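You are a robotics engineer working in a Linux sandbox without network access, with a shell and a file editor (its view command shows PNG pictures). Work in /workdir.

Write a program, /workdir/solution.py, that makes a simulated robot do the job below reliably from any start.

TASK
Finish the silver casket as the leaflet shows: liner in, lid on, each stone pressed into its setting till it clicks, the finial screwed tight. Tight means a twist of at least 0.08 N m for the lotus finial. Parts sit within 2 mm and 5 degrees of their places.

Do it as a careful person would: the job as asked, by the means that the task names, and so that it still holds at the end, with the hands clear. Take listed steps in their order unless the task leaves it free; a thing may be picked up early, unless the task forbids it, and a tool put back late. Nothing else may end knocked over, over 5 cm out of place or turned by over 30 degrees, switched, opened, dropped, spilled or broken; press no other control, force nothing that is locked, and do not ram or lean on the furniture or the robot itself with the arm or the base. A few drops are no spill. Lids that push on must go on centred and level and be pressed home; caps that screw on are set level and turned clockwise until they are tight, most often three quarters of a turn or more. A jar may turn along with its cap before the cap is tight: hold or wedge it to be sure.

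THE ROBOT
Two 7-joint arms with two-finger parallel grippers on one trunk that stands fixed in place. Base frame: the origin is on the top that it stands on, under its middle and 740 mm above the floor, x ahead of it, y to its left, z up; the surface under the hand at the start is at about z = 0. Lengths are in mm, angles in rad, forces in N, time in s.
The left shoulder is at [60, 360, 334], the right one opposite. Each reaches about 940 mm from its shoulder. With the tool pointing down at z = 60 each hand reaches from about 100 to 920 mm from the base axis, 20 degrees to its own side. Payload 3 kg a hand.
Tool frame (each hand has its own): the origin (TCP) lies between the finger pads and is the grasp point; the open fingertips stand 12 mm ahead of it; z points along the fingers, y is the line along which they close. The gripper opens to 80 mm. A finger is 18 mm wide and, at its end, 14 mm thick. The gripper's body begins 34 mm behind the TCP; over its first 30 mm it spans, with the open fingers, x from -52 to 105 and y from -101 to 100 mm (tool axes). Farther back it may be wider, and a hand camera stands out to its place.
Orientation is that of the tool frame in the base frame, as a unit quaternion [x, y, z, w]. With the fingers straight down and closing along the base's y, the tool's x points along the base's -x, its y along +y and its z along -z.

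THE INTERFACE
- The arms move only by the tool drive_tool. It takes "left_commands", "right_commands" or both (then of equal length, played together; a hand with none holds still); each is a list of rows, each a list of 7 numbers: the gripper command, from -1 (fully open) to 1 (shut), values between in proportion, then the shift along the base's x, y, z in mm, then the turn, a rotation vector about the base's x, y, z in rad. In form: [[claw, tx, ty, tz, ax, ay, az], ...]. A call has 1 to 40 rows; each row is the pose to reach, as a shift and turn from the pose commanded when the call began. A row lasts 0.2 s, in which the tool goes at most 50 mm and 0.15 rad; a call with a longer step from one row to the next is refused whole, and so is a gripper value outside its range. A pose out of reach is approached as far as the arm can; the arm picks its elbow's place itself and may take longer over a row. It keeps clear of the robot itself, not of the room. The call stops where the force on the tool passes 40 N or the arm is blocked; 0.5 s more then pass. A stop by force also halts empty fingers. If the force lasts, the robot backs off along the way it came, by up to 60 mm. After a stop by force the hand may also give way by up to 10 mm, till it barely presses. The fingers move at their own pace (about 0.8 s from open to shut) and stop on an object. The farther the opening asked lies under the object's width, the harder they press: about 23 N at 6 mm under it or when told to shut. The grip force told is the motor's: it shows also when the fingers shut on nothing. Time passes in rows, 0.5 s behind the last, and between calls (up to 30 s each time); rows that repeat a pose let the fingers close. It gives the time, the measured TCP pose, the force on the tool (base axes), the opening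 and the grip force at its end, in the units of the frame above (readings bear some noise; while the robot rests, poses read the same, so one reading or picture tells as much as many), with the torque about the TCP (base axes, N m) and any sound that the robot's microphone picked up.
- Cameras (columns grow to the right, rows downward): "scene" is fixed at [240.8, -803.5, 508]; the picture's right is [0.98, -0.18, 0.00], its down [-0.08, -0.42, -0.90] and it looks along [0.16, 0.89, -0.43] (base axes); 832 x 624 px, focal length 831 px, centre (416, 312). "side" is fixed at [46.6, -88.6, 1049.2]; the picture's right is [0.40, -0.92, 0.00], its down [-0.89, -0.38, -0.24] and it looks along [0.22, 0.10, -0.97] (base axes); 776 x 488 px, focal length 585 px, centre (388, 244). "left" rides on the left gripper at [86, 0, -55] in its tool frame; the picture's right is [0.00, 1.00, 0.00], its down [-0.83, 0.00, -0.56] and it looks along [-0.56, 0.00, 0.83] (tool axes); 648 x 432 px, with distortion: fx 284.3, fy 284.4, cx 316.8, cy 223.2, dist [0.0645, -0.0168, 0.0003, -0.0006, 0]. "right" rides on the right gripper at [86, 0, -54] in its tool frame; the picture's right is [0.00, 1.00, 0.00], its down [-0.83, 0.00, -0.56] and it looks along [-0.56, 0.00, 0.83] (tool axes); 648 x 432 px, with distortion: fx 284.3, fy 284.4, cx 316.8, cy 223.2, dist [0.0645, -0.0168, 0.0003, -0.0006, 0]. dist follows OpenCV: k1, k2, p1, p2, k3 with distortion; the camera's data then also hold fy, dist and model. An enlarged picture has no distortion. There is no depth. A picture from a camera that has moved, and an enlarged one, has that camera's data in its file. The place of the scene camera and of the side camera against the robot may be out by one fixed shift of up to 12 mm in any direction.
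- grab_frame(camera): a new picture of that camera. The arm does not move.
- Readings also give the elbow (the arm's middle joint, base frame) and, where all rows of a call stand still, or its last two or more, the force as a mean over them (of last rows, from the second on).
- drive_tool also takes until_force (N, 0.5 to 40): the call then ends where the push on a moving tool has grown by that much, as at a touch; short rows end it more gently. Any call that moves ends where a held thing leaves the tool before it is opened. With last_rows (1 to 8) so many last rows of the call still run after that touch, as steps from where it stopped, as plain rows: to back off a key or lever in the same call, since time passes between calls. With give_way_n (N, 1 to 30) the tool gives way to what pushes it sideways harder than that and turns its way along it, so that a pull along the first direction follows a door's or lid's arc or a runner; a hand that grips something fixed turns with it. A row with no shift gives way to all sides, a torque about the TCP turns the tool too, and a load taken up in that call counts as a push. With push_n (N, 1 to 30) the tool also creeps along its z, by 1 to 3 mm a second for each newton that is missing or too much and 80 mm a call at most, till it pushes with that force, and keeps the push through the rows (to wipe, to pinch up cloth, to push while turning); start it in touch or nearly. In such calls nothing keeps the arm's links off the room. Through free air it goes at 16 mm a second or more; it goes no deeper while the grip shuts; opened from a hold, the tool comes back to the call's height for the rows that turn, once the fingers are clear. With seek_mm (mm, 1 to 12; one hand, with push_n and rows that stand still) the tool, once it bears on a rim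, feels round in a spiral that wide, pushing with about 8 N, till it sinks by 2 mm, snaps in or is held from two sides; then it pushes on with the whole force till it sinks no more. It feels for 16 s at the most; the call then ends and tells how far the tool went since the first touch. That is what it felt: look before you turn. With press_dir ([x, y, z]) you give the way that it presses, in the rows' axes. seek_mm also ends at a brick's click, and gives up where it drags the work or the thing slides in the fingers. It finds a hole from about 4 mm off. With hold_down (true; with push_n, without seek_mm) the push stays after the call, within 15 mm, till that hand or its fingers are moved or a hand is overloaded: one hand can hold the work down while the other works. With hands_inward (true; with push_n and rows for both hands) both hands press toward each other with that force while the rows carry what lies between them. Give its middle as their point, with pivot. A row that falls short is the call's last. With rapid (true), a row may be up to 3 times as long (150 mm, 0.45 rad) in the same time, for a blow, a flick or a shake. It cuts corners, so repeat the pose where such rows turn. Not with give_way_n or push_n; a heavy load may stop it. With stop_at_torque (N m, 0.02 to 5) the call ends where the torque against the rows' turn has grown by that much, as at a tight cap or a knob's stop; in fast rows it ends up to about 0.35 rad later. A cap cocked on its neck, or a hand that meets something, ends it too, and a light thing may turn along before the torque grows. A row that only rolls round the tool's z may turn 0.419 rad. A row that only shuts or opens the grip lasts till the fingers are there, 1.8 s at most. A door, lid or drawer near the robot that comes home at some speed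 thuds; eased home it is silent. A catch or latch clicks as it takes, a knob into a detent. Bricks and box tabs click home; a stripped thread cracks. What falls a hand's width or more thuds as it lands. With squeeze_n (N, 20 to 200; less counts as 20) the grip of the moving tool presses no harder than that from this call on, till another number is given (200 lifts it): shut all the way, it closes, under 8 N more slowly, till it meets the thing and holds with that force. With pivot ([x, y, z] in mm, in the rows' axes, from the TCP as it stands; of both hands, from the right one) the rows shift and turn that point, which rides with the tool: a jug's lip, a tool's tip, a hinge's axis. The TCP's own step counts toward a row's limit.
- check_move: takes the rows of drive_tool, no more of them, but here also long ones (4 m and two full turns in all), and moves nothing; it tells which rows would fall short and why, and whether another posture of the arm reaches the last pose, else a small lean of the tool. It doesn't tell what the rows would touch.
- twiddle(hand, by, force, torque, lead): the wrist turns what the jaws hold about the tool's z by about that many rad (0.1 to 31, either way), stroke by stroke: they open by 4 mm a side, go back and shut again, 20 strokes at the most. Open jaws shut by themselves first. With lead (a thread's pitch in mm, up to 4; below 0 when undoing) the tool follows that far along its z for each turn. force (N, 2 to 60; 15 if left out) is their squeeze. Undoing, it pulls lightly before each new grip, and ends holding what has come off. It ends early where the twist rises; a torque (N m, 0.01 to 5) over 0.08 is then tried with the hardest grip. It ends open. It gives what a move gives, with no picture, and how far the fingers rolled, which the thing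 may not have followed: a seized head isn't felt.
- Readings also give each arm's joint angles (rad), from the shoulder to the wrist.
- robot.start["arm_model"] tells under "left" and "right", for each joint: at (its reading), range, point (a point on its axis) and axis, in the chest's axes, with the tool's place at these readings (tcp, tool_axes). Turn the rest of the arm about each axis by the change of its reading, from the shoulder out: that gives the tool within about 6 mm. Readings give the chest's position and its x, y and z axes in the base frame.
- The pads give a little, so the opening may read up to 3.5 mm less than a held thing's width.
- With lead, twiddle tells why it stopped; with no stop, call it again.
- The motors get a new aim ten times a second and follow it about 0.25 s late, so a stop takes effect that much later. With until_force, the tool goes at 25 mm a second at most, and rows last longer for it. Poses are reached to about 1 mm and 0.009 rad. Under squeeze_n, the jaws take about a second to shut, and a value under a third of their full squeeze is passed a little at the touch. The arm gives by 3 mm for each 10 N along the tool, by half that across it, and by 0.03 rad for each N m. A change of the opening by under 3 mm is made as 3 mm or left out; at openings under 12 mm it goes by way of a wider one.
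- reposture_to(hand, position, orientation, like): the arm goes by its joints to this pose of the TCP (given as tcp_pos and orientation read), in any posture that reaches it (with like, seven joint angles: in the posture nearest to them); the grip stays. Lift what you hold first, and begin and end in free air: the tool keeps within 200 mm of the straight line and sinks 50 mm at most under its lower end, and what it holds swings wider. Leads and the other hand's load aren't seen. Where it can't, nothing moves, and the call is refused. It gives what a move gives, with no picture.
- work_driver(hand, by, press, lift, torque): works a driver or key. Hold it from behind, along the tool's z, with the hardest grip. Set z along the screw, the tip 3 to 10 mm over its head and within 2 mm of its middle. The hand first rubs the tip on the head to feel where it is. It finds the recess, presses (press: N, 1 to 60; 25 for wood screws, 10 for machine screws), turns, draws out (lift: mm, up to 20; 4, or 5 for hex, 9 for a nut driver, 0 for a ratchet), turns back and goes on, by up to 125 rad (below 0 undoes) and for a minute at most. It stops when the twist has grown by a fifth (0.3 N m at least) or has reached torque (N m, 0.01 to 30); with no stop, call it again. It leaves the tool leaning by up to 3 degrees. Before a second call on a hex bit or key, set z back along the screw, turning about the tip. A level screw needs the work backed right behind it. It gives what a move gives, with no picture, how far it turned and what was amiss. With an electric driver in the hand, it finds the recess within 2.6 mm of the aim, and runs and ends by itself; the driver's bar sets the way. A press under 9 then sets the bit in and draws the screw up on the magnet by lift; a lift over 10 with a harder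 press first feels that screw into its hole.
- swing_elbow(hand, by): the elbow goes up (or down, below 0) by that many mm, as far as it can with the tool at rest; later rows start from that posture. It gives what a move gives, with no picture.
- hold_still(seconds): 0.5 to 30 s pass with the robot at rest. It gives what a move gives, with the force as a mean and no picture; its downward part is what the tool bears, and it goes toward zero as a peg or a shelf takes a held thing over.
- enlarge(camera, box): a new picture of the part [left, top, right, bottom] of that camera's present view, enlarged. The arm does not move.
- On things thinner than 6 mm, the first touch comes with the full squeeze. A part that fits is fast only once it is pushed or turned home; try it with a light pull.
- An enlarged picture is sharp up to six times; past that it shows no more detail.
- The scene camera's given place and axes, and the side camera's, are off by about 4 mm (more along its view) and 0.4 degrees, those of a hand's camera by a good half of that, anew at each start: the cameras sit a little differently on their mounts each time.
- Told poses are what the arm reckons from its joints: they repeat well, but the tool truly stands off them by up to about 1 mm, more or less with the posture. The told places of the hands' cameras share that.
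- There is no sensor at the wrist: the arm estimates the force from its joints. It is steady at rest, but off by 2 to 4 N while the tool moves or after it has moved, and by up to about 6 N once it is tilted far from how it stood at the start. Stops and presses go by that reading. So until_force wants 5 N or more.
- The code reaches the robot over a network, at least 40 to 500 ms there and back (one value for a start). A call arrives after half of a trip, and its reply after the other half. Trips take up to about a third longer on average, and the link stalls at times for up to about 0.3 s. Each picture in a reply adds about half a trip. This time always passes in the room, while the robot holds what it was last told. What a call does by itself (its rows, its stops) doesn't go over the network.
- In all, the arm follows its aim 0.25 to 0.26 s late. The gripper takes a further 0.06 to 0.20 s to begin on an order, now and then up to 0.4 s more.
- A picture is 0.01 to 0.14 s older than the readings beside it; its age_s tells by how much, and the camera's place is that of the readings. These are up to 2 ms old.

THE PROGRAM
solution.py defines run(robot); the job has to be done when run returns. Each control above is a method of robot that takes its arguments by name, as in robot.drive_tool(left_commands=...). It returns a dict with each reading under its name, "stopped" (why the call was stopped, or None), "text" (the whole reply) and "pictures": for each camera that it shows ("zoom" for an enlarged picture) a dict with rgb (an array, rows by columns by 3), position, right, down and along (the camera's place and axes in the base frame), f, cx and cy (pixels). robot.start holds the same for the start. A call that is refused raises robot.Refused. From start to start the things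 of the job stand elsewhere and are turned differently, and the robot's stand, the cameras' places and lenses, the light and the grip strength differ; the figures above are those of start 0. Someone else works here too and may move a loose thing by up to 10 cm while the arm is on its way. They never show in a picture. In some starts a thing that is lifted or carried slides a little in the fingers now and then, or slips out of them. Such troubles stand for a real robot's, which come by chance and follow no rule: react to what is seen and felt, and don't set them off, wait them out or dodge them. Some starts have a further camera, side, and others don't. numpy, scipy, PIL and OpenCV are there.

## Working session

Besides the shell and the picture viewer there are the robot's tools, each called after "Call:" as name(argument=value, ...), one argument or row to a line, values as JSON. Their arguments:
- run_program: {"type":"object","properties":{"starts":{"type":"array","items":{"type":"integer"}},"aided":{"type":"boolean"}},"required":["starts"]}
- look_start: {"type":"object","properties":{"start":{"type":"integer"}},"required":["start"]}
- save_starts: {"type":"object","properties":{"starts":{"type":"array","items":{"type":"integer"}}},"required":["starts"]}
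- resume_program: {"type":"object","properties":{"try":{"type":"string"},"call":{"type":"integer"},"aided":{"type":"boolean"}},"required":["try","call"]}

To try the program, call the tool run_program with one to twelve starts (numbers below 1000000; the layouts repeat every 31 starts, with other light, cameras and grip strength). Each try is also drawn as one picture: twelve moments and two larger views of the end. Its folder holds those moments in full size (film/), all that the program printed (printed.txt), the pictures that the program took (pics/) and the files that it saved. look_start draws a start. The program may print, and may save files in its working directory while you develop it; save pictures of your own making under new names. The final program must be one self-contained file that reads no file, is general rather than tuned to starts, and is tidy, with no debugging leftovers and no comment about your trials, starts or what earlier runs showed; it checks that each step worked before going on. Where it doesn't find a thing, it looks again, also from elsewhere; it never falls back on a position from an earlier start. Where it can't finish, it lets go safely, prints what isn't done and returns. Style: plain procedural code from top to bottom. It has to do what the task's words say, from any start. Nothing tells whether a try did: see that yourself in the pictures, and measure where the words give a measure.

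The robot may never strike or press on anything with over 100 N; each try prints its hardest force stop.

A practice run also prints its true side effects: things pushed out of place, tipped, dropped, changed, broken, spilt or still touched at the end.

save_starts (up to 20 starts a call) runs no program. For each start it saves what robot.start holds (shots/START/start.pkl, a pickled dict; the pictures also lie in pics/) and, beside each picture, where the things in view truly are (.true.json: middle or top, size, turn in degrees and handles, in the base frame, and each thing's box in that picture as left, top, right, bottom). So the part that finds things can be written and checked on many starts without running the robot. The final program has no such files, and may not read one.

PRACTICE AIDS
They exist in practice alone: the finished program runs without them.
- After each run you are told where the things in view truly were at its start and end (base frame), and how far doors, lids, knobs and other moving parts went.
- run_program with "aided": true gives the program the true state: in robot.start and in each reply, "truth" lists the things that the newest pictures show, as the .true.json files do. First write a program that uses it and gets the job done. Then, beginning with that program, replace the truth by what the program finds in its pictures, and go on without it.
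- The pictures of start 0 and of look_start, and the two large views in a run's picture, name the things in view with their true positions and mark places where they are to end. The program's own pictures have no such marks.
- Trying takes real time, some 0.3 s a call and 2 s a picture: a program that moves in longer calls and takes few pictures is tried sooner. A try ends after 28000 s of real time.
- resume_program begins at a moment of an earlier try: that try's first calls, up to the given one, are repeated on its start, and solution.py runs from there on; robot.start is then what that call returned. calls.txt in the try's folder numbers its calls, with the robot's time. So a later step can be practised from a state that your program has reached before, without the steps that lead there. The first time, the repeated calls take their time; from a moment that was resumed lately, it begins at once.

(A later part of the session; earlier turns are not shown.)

```bash
cd /workdir && cat runs/030_start28/trace.txt | cut -c1-260 | head -120; cat dev/x3.py
```

```text
[1]   swivel left drive_tool [433.6 492.8 364.6] [-0.34 -0.49 -0.    2.48 -0.    1.15 -0.34]
[1]   swivel right drive_tool [524.3  38.5 430.5] [ 0.63  0.16  0.09  1.61 -0.01  1.37  0.72]
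[10] gate 0 [-0.22 -0.29 -0.01  2.88 -0.01  0.56 -0.23]
[10]   checks [((263, 460, 140), 'left hand would fall short: row 1 (row 1: joint 4 at its end'), ((263, 460, 128), 'left hand would fall short: row 1 (row 1: joint 4 at its end'), ((263, 460, 116), 'left hand would fall short: row 1 (row 1: joint 4 at its end
[10]    to (263, 460, 116) left hand would fall short: row 1 (row 1: joint 4 at its end (1 is at the shoulder); short (148.18812368067827, 0.22918281247557895) [-0.22 -0.29 -0.01  2.88 -0.01  0.56 -0.23] 0.0 [0.9 0.1 0.2]
[10]    to (263, 460, 135) left hand would fall short: row 1 (row 1: joint 4 at its end (1 is at the shoulder); short (142.36825488851088, 0.22918281247557895) [-0.22 -0.29 -0.01  2.88 -0.01  0.56 -0.23] 0.0 [0.9 0.1 0.2]
[10]    to (263, 460, 85) left hand would fall short: row 1 (row 1: joint 4 at its end (1 is at the shoulder); short (162.07627833831825, 0.22918281247557895) [-0.22 -0.29 -0.01  2.88 -0.01  0.56 -0.23] 0.0 [0.9 0.1 0.2]
[10]    to (263, 460, 110) left hand would fall short: row 1 (row 1: joint 4 at its end (1 is at the shoulder); short (150.47830408401074, 0.22918281247557895) [-0.22 -0.29 -0.01  2.88 -0.01  0.56 -0.23] 0.0 [0.9 0.1 0.2]
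[10]    to (234, 414, 110) left hand would fall short: row 1 (row 1: joint 4 at its end (1 is at the shoulder); short (178.10199325105827, 0.22918281247557895) [-0.22 -0.29 -0.01  2.88 -0.01  0.56 -0.23] 0.0 [0.9 0.1 0.2]
[10]    to (234, 414, 85) left hand would fall short: row 1 (row 1: joint 4 at its end (1 is at the shoulder); short (188.00351060552038, 0.22918281247557895) [-0.22 -0.29 -0.01  2.88 -0.01  0.56 -0.23] 0.0 [0.9 0.1 0.2]
[10]    to (234, 414, 110) left hand would fall short: row 1 (row 1: joint 4 at its end (1 is at the shoulder); short (178.10199325105827, 0.22918281247557895) [-0.22 -0.29 -0.01  2.88 -0.01  0.56 -0.23] 0.0 [0.9 0.1 0.2]
[18]   swivel left drive_tool [292.6 505.3 110.6] [-1.6  -0.91  1.49  3.    1.38  0.93 -1.42]
[18]    to (292, 506, 110) ok (1.100000000000002, 0.5842995316732624) [-1.6  -0.91  1.49  3.    1.38  0.93 -1.42] 7.7 [ 1.  -1.  -0.6]
[21]    to (400, 440, 170) ok (0.6164414002968995, 0.2806902870644504) [-1.45 -1.01  1.38  2.77  1.18  1.12 -1.04] 2.7 [0.4 0.2 0.2]
[26]   swivel left reposture_to [400.3 439.9 270. ] [-0.29 -0.54  0.06  2.77  0.04  0.91  1.31]
[27] gate 90 [-0.3  -0.29  0.08  2.88  0.03  0.56  1.31]
[27]   checks [((263, 460, 140), 'left hand would fall short: row 1 (row 1: joint 4 at its end'), ((263, 460, 128), 'left hand would fall short: row 1 (row 1: joint 4 at its end'), ((263, 460, 116), 'left hand would fall short: row 1 (row 1: joint 4 at its end
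[27]    to (263, 460, 116) left hand would fall short: row 1 (row 1: joint 4 at its end (1 is at the shoulder); short (148.09233606098596, 0.3801132129060662) [-0.3  -0.29  0.08  2.88  0.03  0.56  1.31] 0.0 [ 0.6  1.1 -0.5]
[27]    to (263, 460, 135) left hand would fall short: row 1 (row 1: joint 4 at its end (1 is at the shoulder); short (142.30860831306026, 0.3801132129060662) [-0.3  -0.29  0.08  2.88  0.03  0.56  1.31] 0.0 [ 0.6  1.1 -0.5]
[27]    to (263, 460, 85) left hand would fall short: row 1 (row 1: joint 4 at its end (1 is at the shoulder); short (161.93128172159942, 0.3801132129060662) [-0.3  -0.29  0.08  2.88  0.03  0.56  1.31] 0.0 [ 0.6  1.1 -0.5]
[27]    to (263, 460, 110) left hand would fall short: row 1 (row 1: joint 4 at its end (1 is at the shoulder); short (150.3720053733407, 0.3801132129060662) [-0.3  -0.29  0.08  2.88  0.03  0.56  1.31] 0.0 [ 0.6  1.1 -0.5]
[27]    to (234, 414, 110) left hand would fall short: row 1 (row 1: joint 4 at its end (1 is at the shoulder); short (177.98634779105956, 0.3801132129060662) [-0.3  -0.29  0.08  2.88  0.03  0.56  1.31] 0.0 [ 0.6  1.1 -0.5]
[27]    to (234, 414, 85) left hand would fall short: row 1 (row 1: joint 4 at its end (1 is at the shoulder); short (187.85403908353956, 0.3801132129060662) [-0.3  -0.29  0.08  2.88  0.03  0.56  1.31] 0.0 [ 0.6  1.1 -0.5]
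[27]    to (234, 414, 110) left hand would fall short: row 1 (row 1: joint 4 at its end (1 is at the shoulder); short (177.98634779105956, 0.3801132129060662) [-0.3  -0.29  0.08  2.88  0.03  0.56  1.31] 0.0 [ 0.6  1.1 -0.5]
[35]   swivel left drive_tool [291.8 505.7 110.7] [-1.59 -0.87  1.47  3.    1.35  0.89  0.17]
[35]    to (292, 506, 110) ok (0.787400787401185, 0.2292174268283033) [-1.59 -0.87  1.47  3.    1.35  0.89  0.17] 7.8 [ 2.4  0.1 -0.5]
[38]    to (400, 440, 170) ok (0.36055512754640207, 0.4862413208339759) [-1.44 -0.96  1.36  2.78  1.16  1.08  0.54] 2.6 [ 0.5  0.2 -0.9]
[45]   swivel left reposture_to [400.1 440.  269.7] [ 0.23 -0.6  -0.48  2.77 -0.33  0.95 -3.12]
[46] gate 180 [ 0.28 -0.34 -0.59  2.87 -0.33  0.59 -3.14]
[46]   checks [((263, 460, 140), 'left hand would fall short: row 1 (row 1: the arm would meet'), ((263, 460, 128), 'left hand would fall short: row 1 (row 1: the arm would meet'), ((263, 460, 116), 'left hand would fall short: row 1 (row 1: the arm would meet
[46]    to (263, 460, 116) left hand would fall short: row 1 (row 1: the arm would meet the robot's body; short by 65 (148.321171786094, 0.2806902870644389) [ 0.28 -0.34 -0.59  2.87 -0.33  0.59 -3.14] 0.0 [ 0.1  0.4 -0.8]
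[46]    to (263, 460, 135) left hand would fall short: row 1 (row 1: the arm would meet the robot's body; short by 59 (142.4533958879184, 0.2806902870644389) [ 0.28 -0.34 -0.59  2.87 -0.33  0.59 -3.14] 0.0 [ 0.1  0.4 -0.8]
[46]    to (263, 460, 85) left hand would fall short: row 1 (row 1: the arm would meet the robot's body; short by 72 (162.27436642920534, 0.2806902870644389) [ 0.28 -0.34 -0.59  2.87 -0.33  0.59 -3.14] 0.0 [ 0.1  0.4 -0.8]
[46]    to (263, 460, 110) left hand would fall short: row 1 (row 1: the arm would meet the robot's body; short by 66 (150.62526348524673, 0.2806902870644389) [ 0.28 -0.34 -0.59  2.87 -0.33  0.59 -3.14] 0.0 [ 0.1  0.4 -0.8]
[46]    to (234, 414, 110) left hand would fall short: row 1 (row 1: the arm would meet the robot's body; short by 10 (178.2519845611824, 0.2806902870644389) [ 0.28 -0.34 -0.59  2.87 -0.33  0.59 -3.14] 0.0 [ 0.1  0.4 -0.8]
[46]    to (234, 414, 85) left hand would fall short: row 1 (row 1: the arm would meet the robot's body; short by 10 (188.19875132423172, 0.2806902870644389) [ 0.28 -0.34 -0.59  2.87 -0.33  0.59 -3.14] 0.0 [ 0.1  0.4 -0.8]
[46]    to (234, 414, 110) left hand would fall short: row 1 (row 1: the arm would meet the robot's body; short by 10 (178.2519845611824, 0.2806902870644389) [ 0.28 -0.34 -0.59  2.87 -0.33  0.59 -3.14] 0.0 [ 0.1  0.4 -0.8]
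[46]    to (292, 506, 110) left hand would fall short: row 1 (row 1: the arm would meet the robot's body; short by 15 (139.70028632755196, 0.2806902870644389) [ 0.28 -0.34 -0.59  2.87 -0.33  0.59 -3.14] 0.0 [ 0.1  0.4 -0.8]
[51]    to (400, 440, 170) ok (0.8774964387392239, 0.413163951433269) [ 0.28 -0.33 -0.58  2.86 -0.33  0.59 -3.14] 4.4 [ 0.4  0.6 -0.7]
[57] gate 270 [-0.19 -0.29 -0.05  2.88 -0.03  0.56 -1.79]
[57]   checks [((263, 460, 140), 'left hand would fall short: row 1 (row 1: the arm would meet'), ((263, 460, 128), 'left hand would fall short: row 1 (row 1: the arm would meet'), ((263, 460, 116), 'left hand would fall short: row 1 (row 1: joint 4 at its end
[57]    to (263, 460, 116) left hand would fall short: row 1 (row 1: joint 4 at its end (1 is at the shoulder); short (149.16547857999853, 0.19850818081256144) [-0.19 -0.29 -0.05  2.88 -0.03  0.56 -1.79] 0.0 [1.  0.2 0.4]
[57]    to (263, 460, 135) left hand would fall short: row 1 (row 1: the arm would meet the robot's body; short by 60 (143.27923785391937, 0.19850818081256144) [-0.19 -0.29 -0.05  2.88 -0.03  0.56 -1.79] 0.0 [1.  0.2 0.4]
[57]    to (263, 460, 85) left hand would fall short: row 1 (row 1: joint 4 at its end (1 is at the shoulder); short (163.122469329029, 0.19850818081256144) [-0.19 -0.29 -0.05  2.88 -0.03  0.56 -1.79] 0.0 [1.  0.2 0.4]
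[57]    to (263, 460, 110) left hand would fall short: row 1 (row 1: joint 4 at its end (1 is at the shoulder); short (151.47257177456257, 0.19850818081256144) [-0.19 -0.29 -0.05  2.88 -0.03  0.56 -1.79] 0.0 [1.  0.2 0.4]
[57]    to (234, 414, 110) left hand would fall short: row 1 (row 1: the arm would meet the robot's body; short by 10 (178.979160798122, 0.19850818081256144) [-0.19 -0.29 -0.05  2.88 -0.03  0.56 -1.79] 0.0 [1.  0.2 0.4]
[57]    to (234, 414, 85) left hand would fall short: row 1 (row 1: joint 4 at its end (1 is at the shoulder); short (188.9405726677042, 0.19850818081256144) [-0.19 -0.29 -0.05  2.88 -0.03  0.56 -1.79] 0.0 [1.  0.2 0.4]
[57]    to (234, 414, 110) left hand would fall short: row 1 (row 1: the arm would meet the robot's body; short by 10 (178.979160798122, 0.19850818081256144) [-0.19 -0.29 -0.05  2.88 -0.03  0.56 -1.79] 0.0 [1.  0.2 0.4]
[65]   swivel left drive_tool [292.  505.9 109.5] [-1.6  -0.88  1.48  2.99  1.36  0.91 -2.99]
[65]    to (292, 506, 110) ok (0.509901951359283, 0.19850818081256144) [-1.6  -0.88  1.48  2.99  1.36  0.91 -2.99] 7.9 [ 2.9 -0.3  0.3]
[68]    to (400, 440, 170) ok (0.2449489742783271, 0.3032258504587478) [-1.44 -0.99  1.37  2.77  1.16  1.11 -2.6 ] 2.8 [ 0.7  0.  -0.4]
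[68] left hand would fall short: row 1 (row 1: joint 4 at its end (1 is at the shoulder); short by 41.0 mm and 0.0 rad; another posture of the arm reaches the last pose)

def run(robot):
    begin(robot); h="left"
    hand_back_off("right"); hand_back_off(h)
    def J(): return reading(h,"joint angles")
    def chk(Ts):
        t=call("check_move",**rows_for(h,[difference(tool(h),T) for T in Ts]))["text"]; return t[:150] if "fall short" in t else "ok"
    for yaw in (0,90,180,270):
        G=shift(400,440,170)@downward(yaw); q=postures(h,[G])[0][0]
        rise(h,260); swing(h,above(G,100),postures(h,[above(G,100)])[0][0]); move(h,G); trace("gate",yaw,J())
        trace("  checks",[(P,chk([shift(*P)@downward(yaw)])[:60]) for P in ((263,460,140),(263,460,128),(263,460,116),(234,414,116),(234,306,116),(292,506,116),(234,506,116))])
        for P in ((263,460,116),(263,460,135),(263,460,85),(263,460,110),(234,414,110),(234,414,85),(234,414,110),(292,506,110),(400,440,170)):
            T=shift(*P)@downward(yaw); c=chk([T]); t0=state["now"]["time_s"]
            if c=="ok": move(h,T,stride=20,rest=2)
            trace("   to",P,c[:90],apart(tool(h),T),J(),round(state["now"]["time_s"]-t0,1),reading(h,"ft_force"))
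    trace(call("check_move",**rows_for(h,[difference(tool(h),shift(263,460,150)@downward(270))]))["text"])
```

```bash
cd /workdir && wc -l dev/src/*.py && cat dev/src/00_head.py dev/src/05_parts.py dev/src/10_kin.py
```

```text
   91 dev/src/00_head.py
   69 dev/src/05_parts.py
   81 dev/src/10_kin.py
  104 dev/src/20_room.py
  249 dev/src/30_move.py
   65 dev/src/40_see.py
  146 dev/src/45_fit.py
  196 dev/src/50_survey.py
  226 dev/src/55_measure.py
  214 dev/src/60_plan.py
  135 dev/src/70_handle.py
  201 dev/src/80_assemble.py
   67 dev/src/90_main.py
   21 dev/src/99_trace.py
 1865 total
"""Finish the silver casket: liner in, lid on, stones pressed home, finial screwed tight.

Lengths are in mm and angles in degrees (joint angles in rad). Poses are 4x4 matrices.
A part's own frame has its origin in the middle of its underside and z up.
"""
import cv2
import numpy as np
from scipy.optimize import least_squares
from scipy.spatial.transform import Rotation

HANDS = ("left", "right")
SIDE = {"left": 1, "right": -1}
FINGERTIP = 12.0        # how far the fingertips stand ahead of the grasp point
TRANSITS = (150, 200, 270, 360)     # heights of the grasp point on the way from place to place
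EXITS = [(0, 0)] + [(far * np.cos(way), far * np.sin(way))      # level shifts on the way up from a tight place
                    for far in (60, 120, 200) for way in np.radians((0, 40, -40, 80, -80))]

state = {}              # the robot, its latest readings and what is known of the bench


class Stuck(Exception):
    """The job cannot go on."""


class Slipped(Exception):
    """The held part has left the fingers."""


# ---------------------------------------------------------------- geometry

def pose(position=(0, 0, 0), axes=np.eye(3)):
    T = np.eye(4)
    T[:3, :3], T[:3, 3] = axes, position
    return T


def shift(x=0.0, y=0.0, z=0.0):
    return pose((x, y, z))


def turn(x=0.0, y=0.0, z=0.0):
    return pose(axes=Rotation.from_rotvec([x, y, z], degrees=True).as_matrix())


def inverse(T):
    return pose(-T[:3, :3].T @ T[:3, 3], T[:3, :3].T)


def apply(T, points):
    return np.asarray(points, float) @ T[:3, :3].T + T[:3, 3]


def unit(v):
    return v / (np.linalg.norm(v, axis=-1, keepdims=True) + 1e-12)


def downward(yaw, tilt=0.0):
    """A tool that points down, leaning toward the heading yaw by tilt (camera side up)."""
    return turn(z=yaw) @ turn(y=180 + tilt)


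def heading(T):
    return np.degrees(np.arctan2(T[1, 0], T[0, 0]))


def lean(T):
    return np.degrees(np.arccos(np.clip(T[2, 2], -1, 1)))


def difference(A, B):
    """The shift and the rotation vector (rad) that take pose A to pose B."""
    return B[:3, 3] - A[:3, 3], Rotation.from_matrix(B[:3, :3] @ A[:3, :3].T).as_rotvec()


def apart(A, B):
    step, spin = difference(A, B)
    return np.linalg.norm(step), np.degrees(np.linalg.norm(spin))


def above(T, height):
    return shift(z=height) @ T


def at_height(T, z):
    return shift(z=z - T[2, 3]) @ T


def lattice(xs, ys, zs):
    return np.stack(np.meshgrid(xs, ys, zs, indexing="ij"), -1).reshape(-1, 3).astype(float)


# ---------------------------------------------------------------- the parts' shapes
# Edges are arrays of points, each with the direction of the edge there.

def rectangle(a, b, z, centre=(0, 0), spacing=3.0):
    corners = np.array([[a, b, z], [-a, b, z], [-a, -b, z], [a, -b, z]], float) + [*centre, 0]
    return np.vstack([line(p, q, spacing) for p, q in zip(corners, np.roll(corners, -1, 0))])


def line(p, q, spacing=3.0):
    p, q = np.array(p, float), np.array(q, float)
    count = max(2, round(np.linalg.norm(q - p) / spacing))
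    share = (np.arange(count)[:, None] + 0.5) / count
    return np.stack([p + share * (q - p), np.tile(unit(q - p), (count, 1))], 1)


def oval(a, b, z, centre=(0, 0), count=16):
    angle = np.arange(count) * 2 * np.pi / count
    points = np.c_[centre[0] + a * np.cos(angle), centre[1] + b * np.sin(angle), np.full(count, z)]
    return np.stack([points, unit(np.c_[-a * np.sin(angle), b * np.cos(angle), 0 * angle])], 1)


def block(a, b, z, centre=(0, 0)):
    return lattice([-a, a], [-b, b], [0, z]) + [*centre, 0]


def slab(a, b, z):
    return lattice(np.linspace(-a, a, 11), np.linspace(-b, b, 8), [0, z])


def layered(outline, profile):
    """The corners of a solid whose outline is scaled as the profile says at each height."""
    return np.vstack([outline * [scale, scale, 0] + [0, 0, z] for scale, z in profile])


def cabochon(outline, a, b, crown):
    """The six rings of a stone's corners: chamfered base, upright wall and crown."""
    return np.vstack([outline * [a - 0.65, b - 0.65, 0], layered(outline * [a, b, 0], [(1, 0.7), (1, 7)] + crown)])


LID_TOP = 10.0          # the lid's top face, over the lid's underside
BOSS_TOP = 24.0
PITCH = 0.8             # of the stud on the boss, which the finial runs down by about six turns
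STONES = ("turquoise", "amethyst", "garnet")
SETTINGS = {"turquoise": [(31, 0), (-31, 0)], "amethyst": [(0, 29), (0, -29)],
            "garnet": [(46, 29), (46, -29), (-46, 29), (-46, -29)]}
HUES = {"turquoise": (-1, 1, 0), "amethyst": (0, -1, 1), "garnet": (1, -1, 0)}   # weights of log RGB
FINIAL_PROFILE = [(9, 0), (9, 9), (10.3, 12), (10.3, 20), (7.8, 26), (3, 31), (0.8, 34)]
DOME = [(0.93, 8), (0.74, 9.1), (0.4, 10)]
CORNERS = {
    "turquoise": cabochon(oval(1, 1, 0)[:, 0], 8, 11, [(0.9, 9.1), (0.74, 10), (0.4, 11)]),
    "amethyst": cabochon(block(1, 1, 0)[[0, 4, 6, 2]], 6.5, 6.5, DOME),
    "garnet": cabochon(oval(1, 1, 0, count=20)[:, 0], 6, 6, DOME),
    "finial": layered(oval(1, 1, 0, count=24)[:, 0], FINIAL_PROFILE)}
SOLIDS = {
    "casket": [block(77, 57, 12), block(59, 41, 52)],
    "liner": [slab(54, 36, 28)],
    "lid": [slab(59, 41, LID_TOP), block(7, 7, BOSS_TOP), block(2.5, 2.5, 32)]
    + [block(8, 8 + 4 * (kind == "turquoise"), LID_TOP + 3.4, at) for kind in STONES for at in SETTINGS[kind]],
    "board": [block(72.5, 80, 8)],
    **{kind: [corners] for kind, corners in CORNERS.items()}}
EDGES = {
    "casket": np.vstack([rectangle(58, 40, 52), rectangle(54.7, 36.7, 50.7)]),
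    "liner": np.vstack([rectangle(54, 36, 27), rectangle(51, 33, 27)] + [line((x, -31, 27.5), (x, 31, 27.5), 2) for x in (3, -3)]),
    "lid": np.vstack([rectangle(59, 41, LID_TOP - 1.05)]
                     + [rectangle(12.5, 7, LID_TOP, (x, y), 1.8) for x in (23.5, -23.5) for y in (29, -29)]),
    "board": rectangle(72.5, 80, 8)}
SKIRTS = {"liner": rectangle(54, 36, 2.4), "lid": rectangle(59, 41, 6)}   # seen from outside only


# ---------------------------------------------------------------- the arms' kinematics

def forward(hand, q):
    """Tool positions and axes, and each joint's point and axis, for rows of joint angles."""
    model = state["arms"][hand]
    R = np.tile(np.eye(3), (len(q), 1, 1))
    origin = np.tile(state["chest"], (len(q), 1))
    points, axes = [], []
    for j in range(7):
        axis, point = unit(np.array(model["axis"][j])), np.array(model["point"][j])
        points.append(R @ point + origin)
        axes.append(R @ axis)
        K = np.cross(np.eye(3), axis)
        angle = (q[:, j] - model["at"][j])[:, None, None]
        R = R @ (np.eye(3) + np.sin(angle) * K + (1 - np.cos(angle)) * (K @ K))
        origin = points[-1] - R @ point
    return (R @ np.array(model["tcp"]) + origin, R @ np.array(model["tool_axes"]).T,
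            np.stack(points, 1), np.stack(axes, 1))


def strain(hand, q):
    """How awkward postures are (near joint limits, twisted), and the gradient of that."""
    low, high = np.array(state["arms"][hand]["range"]).T
    under, over = np.exp((low - q) / 0.15), np.exp((q - high) / 0.15)
    twist = np.array([0, 0, 0.6, 0, 0.3, 0, 0])
    return (4 * (under + over) + twist * q * q).sum(1), 4 * (over - under) / 0.15 + 2 * twist * q


def solve_joints(hand, targets, q, rounds, relax=0.0):
    """Damped least squares from the rows of q to the targets; also tells which got there."""
    low, high = np.array(state["arms"][hand]["range"]).T
    for k in range(rounds):
        tcp, R, points, axes = forward(hand, q)
        spin = 0.5 * np.cross(R, targets[:, :3, :3], axis=1).sum(2)
        error = np.c_[(targets[:, :3, 3] - tcp) / 300, spin]
        J = np.concatenate([np.cross(axes, tcp[:, None] - points) / 300, axes], 2)
        drift = np.clip(-relax * (k < rounds - 5) * strain(hand, q)[1], -0.1, 0.1)
        wanted = error - (drift[:, None] @ J)[:, 0]
        normal = J.transpose(0, 2, 1) @ J + 3e-4 * np.eye(6)
        step = drift + (J @ np.linalg.solve(normal, wanted[..., None]))[..., 0]
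        step /= np.maximum(1, np.abs(step).max(1, keepdims=True) / 0.4)
        q = np.clip(q + step, low + 0.07, high - 0.07)
    facing = (R * targets[:, :3, :3]).sum((1, 2)) > 2
    return q, facing & (np.linalg.norm(error, axis=1) < 0.004)


def shoulder_gap(hand, q):
    """For each posture, how far the wrist stays from the other arm's shoulder."""
    wrist = forward(hand, q)[2][:, [4, 6]]
    return np.linalg.norm(wrist - state["chest"] - (60, -360 * SIDE[hand], 0), axis=2).min(1)


def trespass(hand, q):
    """A cost for postures that come near the other arm, or near one that was refused."""
    gap = shoulder_gap(hand, q)
    cost = np.where(gap < 230, np.inf, np.maximum(290 - gap, 0) / 20)
    for refused in state["refused"][hand]:
        cost += 6 * (np.abs(q - refused) < [0.2] * 6 + [0.6]).all(1)
    return cost


def postures(hand, targets):
    """For each tool pose the easiest posture that keeps the arm clear, and its cost."""
    low, high = np.array(state["arms"][hand]["range"]).T
    seeds = np.array([[0, 0.1, a, 2.4, b, 0.9, 0] for a in (0, -1, 1) for b in (0, -1.5, 1.5)])
    goals = np.repeat(np.array(targets), len(seeds), 0)
    q = np.tile(seeds, (len(targets), 1))
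    tcp, R, points, axes = forward(hand, q)
    have, want = (tcp - points[:, 0]) @ [1, 1j, 0], (goals[:, :3, 3] - points[:, 0]) @ [1, 1j, 0]
    q[:, 0] = axes[:, 0, 2] * np.angle(want / have)
    tcp, R, points, axes = forward(hand, q)
    roll = np.arctan2((goals[:, :3, 0] * np.cross(axes[:, 6], R[:, :, 0])).sum(1),
                      (goals[:, :3, 0] * R[:, :, 0]).sum(1))
    middle = (low[6] + high[6]) / 2
    q[:, 6] = (roll - middle + np.pi) % (2 * np.pi) + middle - np.pi
    q, reached = solve_joints(hand, goals, np.clip(q, low, high), 28, relax=0.15)
    cost = np.where(reached & (arm_clearance(hand, q) > 0), strain(hand, q)[0] + trespass(hand, q), np.inf)
    cost, q = cost.reshape(len(targets), -1), q.reshape(len(targets), -1, 7)
    return q[np.arange(len(q)), cost.argmin(1)], cost.min(1)
```

```bash
cd /workdir && cat dev/src/20_room.py dev/src/30_move.py
```

```text
# ---------------------------------------------------------------- keeping clear of things

CELL = 2.0                                  # the bench is mapped in squares of this size
MAP_X, MAP_Y = np.meshgrid(np.arange(-200, 800, CELL), np.arange(-900, 900, CELL), indexing="ij")
PLATE = 104.0                               # the height of the plate that juts out from the camera post

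HAND_BODY = np.vstack([
    lattice([-14, 0, 14], np.linspace(-100, 100, 19), [-34]),
    lattice([-22, 22], np.linspace(-102, 102, 19), [-62, -110]),
    lattice([-52, -40, -29], [-22, -8, 8, 22], [-44, -66, -89]),
    *[lattice([x], [-17, 0, 17], [z]) for x, z in ((93, -47), (102, -60), (111, -73), (74, -61), (50, -85))],
    lattice([-60, 0, 60], [-60, 0, 60], [-108, -170])])


def finger_points(opening, shutting=False):
    """Points round the fingers, or round all that they sweep as they shut."""
    across = np.arange(opening / 2 + 14.5, 3 if shutting else opening / 2, -4.65)
    tip = lattice(np.linspace(-9, 9, 5), across, [FINGERTIP, 4, -6])
    root = lattice([-10, 0, 10], opening / 2 + np.array([14, 20, 26]), [-22])
    return np.vstack([tip, root, tip * [1, -1, 1], root * [1, -1, 1]])


def cells(points):
    """The map's row and column under each point."""
    i = np.rint((points[..., 0] - MAP_X[0, 0]) / CELL).astype(int)
    j = np.rint((points[..., 1] - MAP_Y[0, 0]) / CELL).astype(int)
    return i.clip(0, MAP_X.shape[0] - 1), j.clip(0, MAP_X.shape[1] - 1)


def disc(radius):
    steps = np.arange(-round(radius / CELL), round(radius / CELL) + 1) * CELL
    return (np.hypot(steps[:, None], steps) < radius + 0.9).astype(np.uint8)


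def distance_within(mask):
    """For each square of the mask, how far away the nearest square outside it is."""
    return cv2.distanceTransform(mask.astype(np.uint8), cv2.DIST_L2, 3) * CELL


def footprint(points):
    """The map's squares under the convex hull of the points."""
    mask = np.zeros(MAP_X.shape, np.uint8)
    i, j = cells(points)
    cv2.fillConvexPoly(mask, cv2.convexHull(np.c_[j, i].astype(np.int32)), 1)
    return mask > 0


def robot_heights():
    """The heights of the robot's own fixed parts: camera post, its leaning pole, arm bases."""
    x, y = MAP_X, np.abs(MAP_Y)
    shoulder = np.hypot(np.maximum(x - 60, 0), y - 360)
    return np.max([
        46.0 * (np.hypot(x, y) < 51),
        62.0 * ((x < 36) & (y < 36)),
        PLATE * ((x < 73) & (y < 29)),
        (y < 22) * np.clip(115 + 3.7 * (20 - x), 0, 900),
        142.0 * (shoulder < 101),
        400.0 * (shoulder < 70)], 0).astype(np.float32)


def map_obstacles(without=None):
    """Maps the height of all that stands on the bench, grown by several margins."""
    heights = state["ground"].copy()
    for part in state["parts"]:
        if part is not without:
            for solid in SOLIDS[part["kind"]]:
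                points = apply(part["pose"], solid)
                heights = np.maximum(heights, footprint(points) * np.float32(points[:, 2].max()))
    state["heights"] = {margin: cv2.dilate(heights, disc(margin)) for margin in (2, 4, 8)}
    for margin in range(16, 89, 8):
        state["heights"][margin] = cv2.dilate(state["heights"][margin - 8], disc(8))


def clearance(tools, points, margin):
    """For each tool pose, how far the lowest of its points stays over the obstacles."""
    tools = np.array(tools)
    placed = points @ tools[:, :3, :3].transpose(0, 2, 1) + tools[:, None, :3, 3]
    heights = state["heights"][margin][cells(placed)]
    under_plate = (heights == PLATE) & (placed[..., 0] > 54 + margin) & (placed[..., 2] < 70)
    return (placed[..., 2] - heights * ~under_plate).min(1)


def crowding(tools, points, prices):
    """A cost for each tool pose: the prices of the margins within which its points come near a thing."""
    return sum(np.where(clearance(tools, points, margin) < spare, price, 0) for margin, spare, price in prices)


def body_crowding(tools):
    return crowding(tools, HAND_BODY, ((2, 2.5, np.inf), (4, 4, 3), (8, 6, 2), (16, 6, 1), (56, 6, 0.3)))


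def finger_crowding(tools, opening, shutting=False):
    return crowding(tools, finger_points(opening, shutting), ((2, 0.3, np.inf), (8, 0.3, 1), (16, 0.3, 0.3)))


def arm_clearance(hand, q, margin=48):
    """For each posture, how far the forearm and the wrist stay over the obstacles."""
    tcp, R, points, _ = forward(hand, q)
    elbow, wrist, flange = points[:, 3], points[:, 4], tcp - 195 * R[:, :, 2]
    balls = np.stack([flange] + [wrist + k * (elbow - wrist) for k in (-0.05, 0.1, 0.25, 0.4)], 1)
    spare = (balls[..., 2] - 56 - state["heights"][margin][cells(balls)]).min(1)
    return np.minimum(spare, elbow[:, 2] - 330)


# ---------------------------------------------------------------- moving

def call(control, **arguments):
    """Calls a control of the robot, keeps its readings and what was heard, and watches the held part."""
    reply = getattr(state["robot"], control)(**arguments)
    if "left_tcp_pos" in reply:
        state["now"] = reply
    if "truth" in reply: state["truth"] = reply["truth"]  #D
    state["calls"] = state.get("calls", 0) + 1  #D
    watch(control, reply)  #D
    state["heard"] += str(reply.get("heard") or "")
    if reply.get("heard") or (reply.get("stopped") and "asked" not in reply["stopped"]): trace("!!", control, reply.get("heard"), (reply.get("stopped") or "")[:100])  #D
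    if state["held"] and ("left the tool" in str(reply.get("stopped")) or reading(state["held"][0], "width") < 1):
        state["held"] = None
        raise Slipped()
    return reply


def reading(hand, name):
    return np.array(state["now"][f"{hand}_{name}"], float)


def holds(hand, part):
    """Whether the fingers stand as far apart as a proper grip on the part has them."""
    return reading(hand, "width") > {"liner": 1.5, "lid": 11, "finial": 13}.get(part["kind"], 6)


def tool(hand):
    return pose(reading(hand, "tcp_pos"), Rotation.from_quat(reading(hand, "orientation")).as_matrix())


def rows_for(hand, changes):
    """Commands that take the tool through these shifts and turns, the grip staying as it is."""
    claw = 1 - state["opening"][hand] / 40
    return {f"{hand}_commands": [[float(v) for v in (claw, *step, *spin)] for step, spin in changes]}


def nudge(hand, step, spin=(0, 0, 0), stride=45.0, rest=0, **options):
    """Shifts and turns the tool from where it was last sent. True if nothing stopped it."""
    step, spin = np.array(step, float), np.array(spin, float)
    count = min(int(np.ceil(max(np.linalg.norm(step) / stride, np.linalg.norm(spin) / 0.14, 1))), 40 - rest)
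    shares = [k / count for k in range(1, count + 1)] + [1.0] * rest
    return not call("drive_tool", **rows_for(hand, [(s * step, s * spin) for s in shares]), **options)["stopped"]


def can_reach(hand, targets):
    """Whether the robot can take the tool through these poses from where it is."""
    text = call("check_move", **rows_for(hand, [difference(tool(hand), T) for T in targets]))["text"]
    if "fall short" in text: trace("cannot reach", hand, targets[-1][:3, 3], text[28:150])  #D
    return "fall short" not in text


def move(hand, target, **options):
    """Moves the tool in a straight line. True if it got there."""
    free = nudge(hand, *difference(tool(hand), target), **options)
    gap, angle = apart(tool(hand), target)
    if not (free and gap < 4 and angle < 2): trace("move fell short", hand, target[:3, 3], gap, angle, free)  #D
    return free and gap < 4 and angle < 2


def settle(hand, target, within=0.3, **options):
    """Corrects the tool's pose until it reads as the target."""
    for share in (1, 0.8, 0.6, 0.6, 0.6):
        step, spin = difference(tool(hand), target)
        free = nudge(hand, share * step, share * spin, stride=1.5 if options else 4.0, rest=2, **options)
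        gap, angle = apart(tool(hand), target)
        if not free or gap < within and angle < 0.5:
            break


def set_opening(hand, opening):
    state["opening"][hand] = float(np.clip(opening, 0, 80))
    nudge(hand, (0, 0, 0))


def lower(hand, depth, stride=3.0, force=9):
    """Lowers the tool gently by depth or until it touches. True if it touched."""
    return not nudge(hand, (0, 0, -depth), stride=stride, until_force=force)


def rise(hand, z):
    """Takes the tool straight up to the height z, as far as the arm can."""
    if tool(hand)[2, 3] < z - 3:
        nudge(hand, (0, 0, z - tool(hand)[2, 3]))


def tool_path(hand, start, end, count):
    """The postures and the tool's poses on the way from one posture to another."""
    q = np.linspace(start, end, count)
    return q, [pose(p, axes) for p, axes in zip(*forward(hand, q)[:2])]


def hand_points(hand):
    """Points round the hand and what it holds, in the tool's frame."""
    points = [HAND_BODY, finger_points(state["opening"][hand])]
    if state["held"] and state["held"][0] == hand:
        points.append(corners(*state["held"][1:]))
    return np.vstack(points)


def swing_is_clear(hand, start, end):
    """Whether the hand and the arm stay well clear while the joints go from start to end."""
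    q, tools = tool_path(hand, start, end, 30)
    return clearance(tools, hand_points(hand), 16).min() > 25 and arm_clearance(hand, q).min() > -5


def glide(hand, target, q):
    """Leads the tool along the way that it takes when the joints go to q. True if it got there."""
    joints = reading(hand, "joint angles")
    tools = tool_path(hand, joints, q, int(np.clip(np.abs(q - joints).max() / 0.05, 4, 39)))[1][1:-1] + [target]
    try:
        if can_reach(hand, tools):
            call("drive_tool", **rows_for(hand, [difference(tool(hand), T) for T in tools]))
    except state["robot"].Refused:
        return False
    return apart(tool(hand), target)[0] < 5


def swing(hand, target, q):
    """Takes the arm by its joints to the target, in the posture q. True if it got there."""
    try:
        call("reposture_to", hand=hand, position=target[:3, 3].tolist(), like=q.tolist(),
             orientation=Rotation.from_matrix(target[:3, :3]).as_quat().tolist())
    except state["robot"].Refused as refusal:
        trace("swing refused", hand, target[:3, 3], q, refusal)  #D
        return False
    if np.abs(reading(hand, "joint angles") - q).max() > .3: trace("posture differs", reading(hand, "joint angles"), q)  #D
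    return apart(tool(hand), target)[0] < 5


def raised(hand, target, q, z):
    """The target and its posture carried straight up to the height z; None if out of reach."""
    top = at_height(target, max(z, target[2, 3]))
    for height in np.linspace(target[2, 3], top[2, 3], 5)[1:]:
        rows, reached = solve_joints(hand, at_height(target, height)[None], q[None], 9, relax=0.03)
        q = rows[0]
        if not reached[0]:
            return None
    return top, q


def gate(hand, T, q):
    """The nearest roomy pose at travelling height that a free, straight line joins to the pose T
    with the posture q, and the posture there. None if there is none."""
    ends = np.array([at_height(shift(x, y) @ T, max(TRANSITS[0], T[2, 3])) for x, y in EXITS])
    q, points, good = np.tile(q, (len(ends), 1)), hand_points(hand), True
    for share in np.linspace(0, 1, 11)[1:]:
        tools = T + share * (ends - T)
        q, reached = solve_joints(hand, tools, q, 7, relax=0.04)
        good = good & reached & (clearance(tools, points, 2) > 0) & (arm_clearance(hand, q) > 0)
    tightness = (np.linalg.norm(EXITS, axis=1) + 300 * (clearance(ends, points, 40) < 10)
                 + 300 * (arm_clearance(hand, q, 80) < 0) + 300 * (shoulder_gap(hand, q) < 270))
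    best = np.where(good, tightness, np.inf).argmin()
    return (ends[best], q[best]) if good[best] else None


def line_clearance(hand, target):
    """How far the hand stays over the obstacles on the straight line to the target."""
    step, spin = difference(tool(hand), target)
    tools = [varied(tool(hand), share * np.r_[step, np.degrees(spin)]) for share in np.linspace(0, 1, 16)]
    return clearance(tools, hand_points(hand), 8).min()


def steer(hand, target):
    """Moves the tool in a straight line, slowly where it passes close by things. True if it got there."""
    return apart(tool(hand), target)[0] < 3 or move(hand, target, stride=30 if line_clearance(hand, target) > 4 else 4)


def swing_over(hand, target, q):
    """Takes the tool through free air, no higher than it has to, to a place right over the target."""
    way_out = gate(hand, tool(hand), reading(hand, "joint angles"))
    if way_out:
        steer(hand, way_out[0])
    for z in TRANSITS:
        way = raised(hand, target, q, z)
        if way is None:
            break
        rise(hand, z)
        if swing_is_clear(hand, reading(hand, "joint angles"), way[1]):
            return swing(hand, *way) or glide(hand, *way)
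    trace("no clear swing", hand, target[:3, 3], z)  #D
    return False


def waypoint(hand, x, y, z):
    """Swings the hand to a free place on its own side, if need be from high over the bench."""
    target = shift(x, SIDE[hand] * y, z) @ downward(SIDE[hand] * np.degrees(np.arctan2(y - 360, x - 60)))
    q = postures(hand, [target])[0][0]
    if swing_over(hand, target, q):
        return True
    hand_back_off(hand)
    level = pose(tool(hand)[:3, 3], downward(0)[:3, :3])
    return tool(hand)[2, 3] > 400 and swing(hand, level, postures(hand, [level])[0][0]) and swing_over(hand, target, q)


def hand_back_off(hand):
    """Draws the hand up and toward the free middle of its reach."""
    rise(hand, 430)
    here = tool(hand)
    middle = np.array([430, SIDE[hand] * 250, 430])
    return move(hand, pose(middle, here[:3, :3]))


def park(hand):
    if not state["parked"][hand]:
        state["parked"][hand] = waypoint(hand, 170, 760, 430)
    if not state["parked"][hand]:
        raise Stuck(f"the {hand} arm cannot be moved out of the way")


def way_is_clear(hand, target):
    return line_clearance(hand, target) > 4 and can_reach(hand, [target])


def travel(hand, target, q, height=0):
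    """Parks the other arm and brings this one to that height over the target, where its posture
    is to be q. True if it got there and can go on down."""
    park(HANDS[hand == "left"])
    state["parked"][hand] = False
    end = shift(z=height) @ target
    near = apart(tool(hand), end)[0] < 30 and (np.abs(reading(hand, "joint angles") - q) < [0.5] * 6 + [1.7]).all()
    if near and line_clearance(hand, end) > 4 and can_reach(hand, [end, target]) and move(hand, end):
        return True
    way_in = gate(hand, end, q)
    if way_in and (swing_over(hand, *way_in)
                   or waypoint(hand, 400, 150, 170 if state["held"] else 400) and swing_over(hand, *way_in)):
        if can_reach(hand, [way_in[0], end, target]):
            straight = np.linalg.norm(way_in[0][:2, 3] - end[:2, 3]) < 1
            if (straight or steer(hand, way_in[0])) and steer(hand, end):
                return True
    trace("travel failed", hand, target[:3, 3], q, way_in and way_in[0][:3, 3])  #D
    state["refused"][hand].append(q)
    return False


def travel_to_any(targets, costs=None, hands=HANDS):
    """Brings a hand to the easiest of the tool poses. Gives the hand, or None."""
    costs = body_crowding(targets) + (0 if costs is None else np.array(costs))
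    options = []
    for hand in hands:
        q, effort = postures(hand, targets)
        total = costs + effort + 0.7 * state["parked"][hand]
        options += [(total[i], hand, i, q[i]) for i in np.flatnonzero(np.isfinite(total))]
    for _, hand, i, q in sorted(options, key=lambda option: option[0])[:6]:
        if travel(hand, targets[i], q):
            return hand
    return None
```

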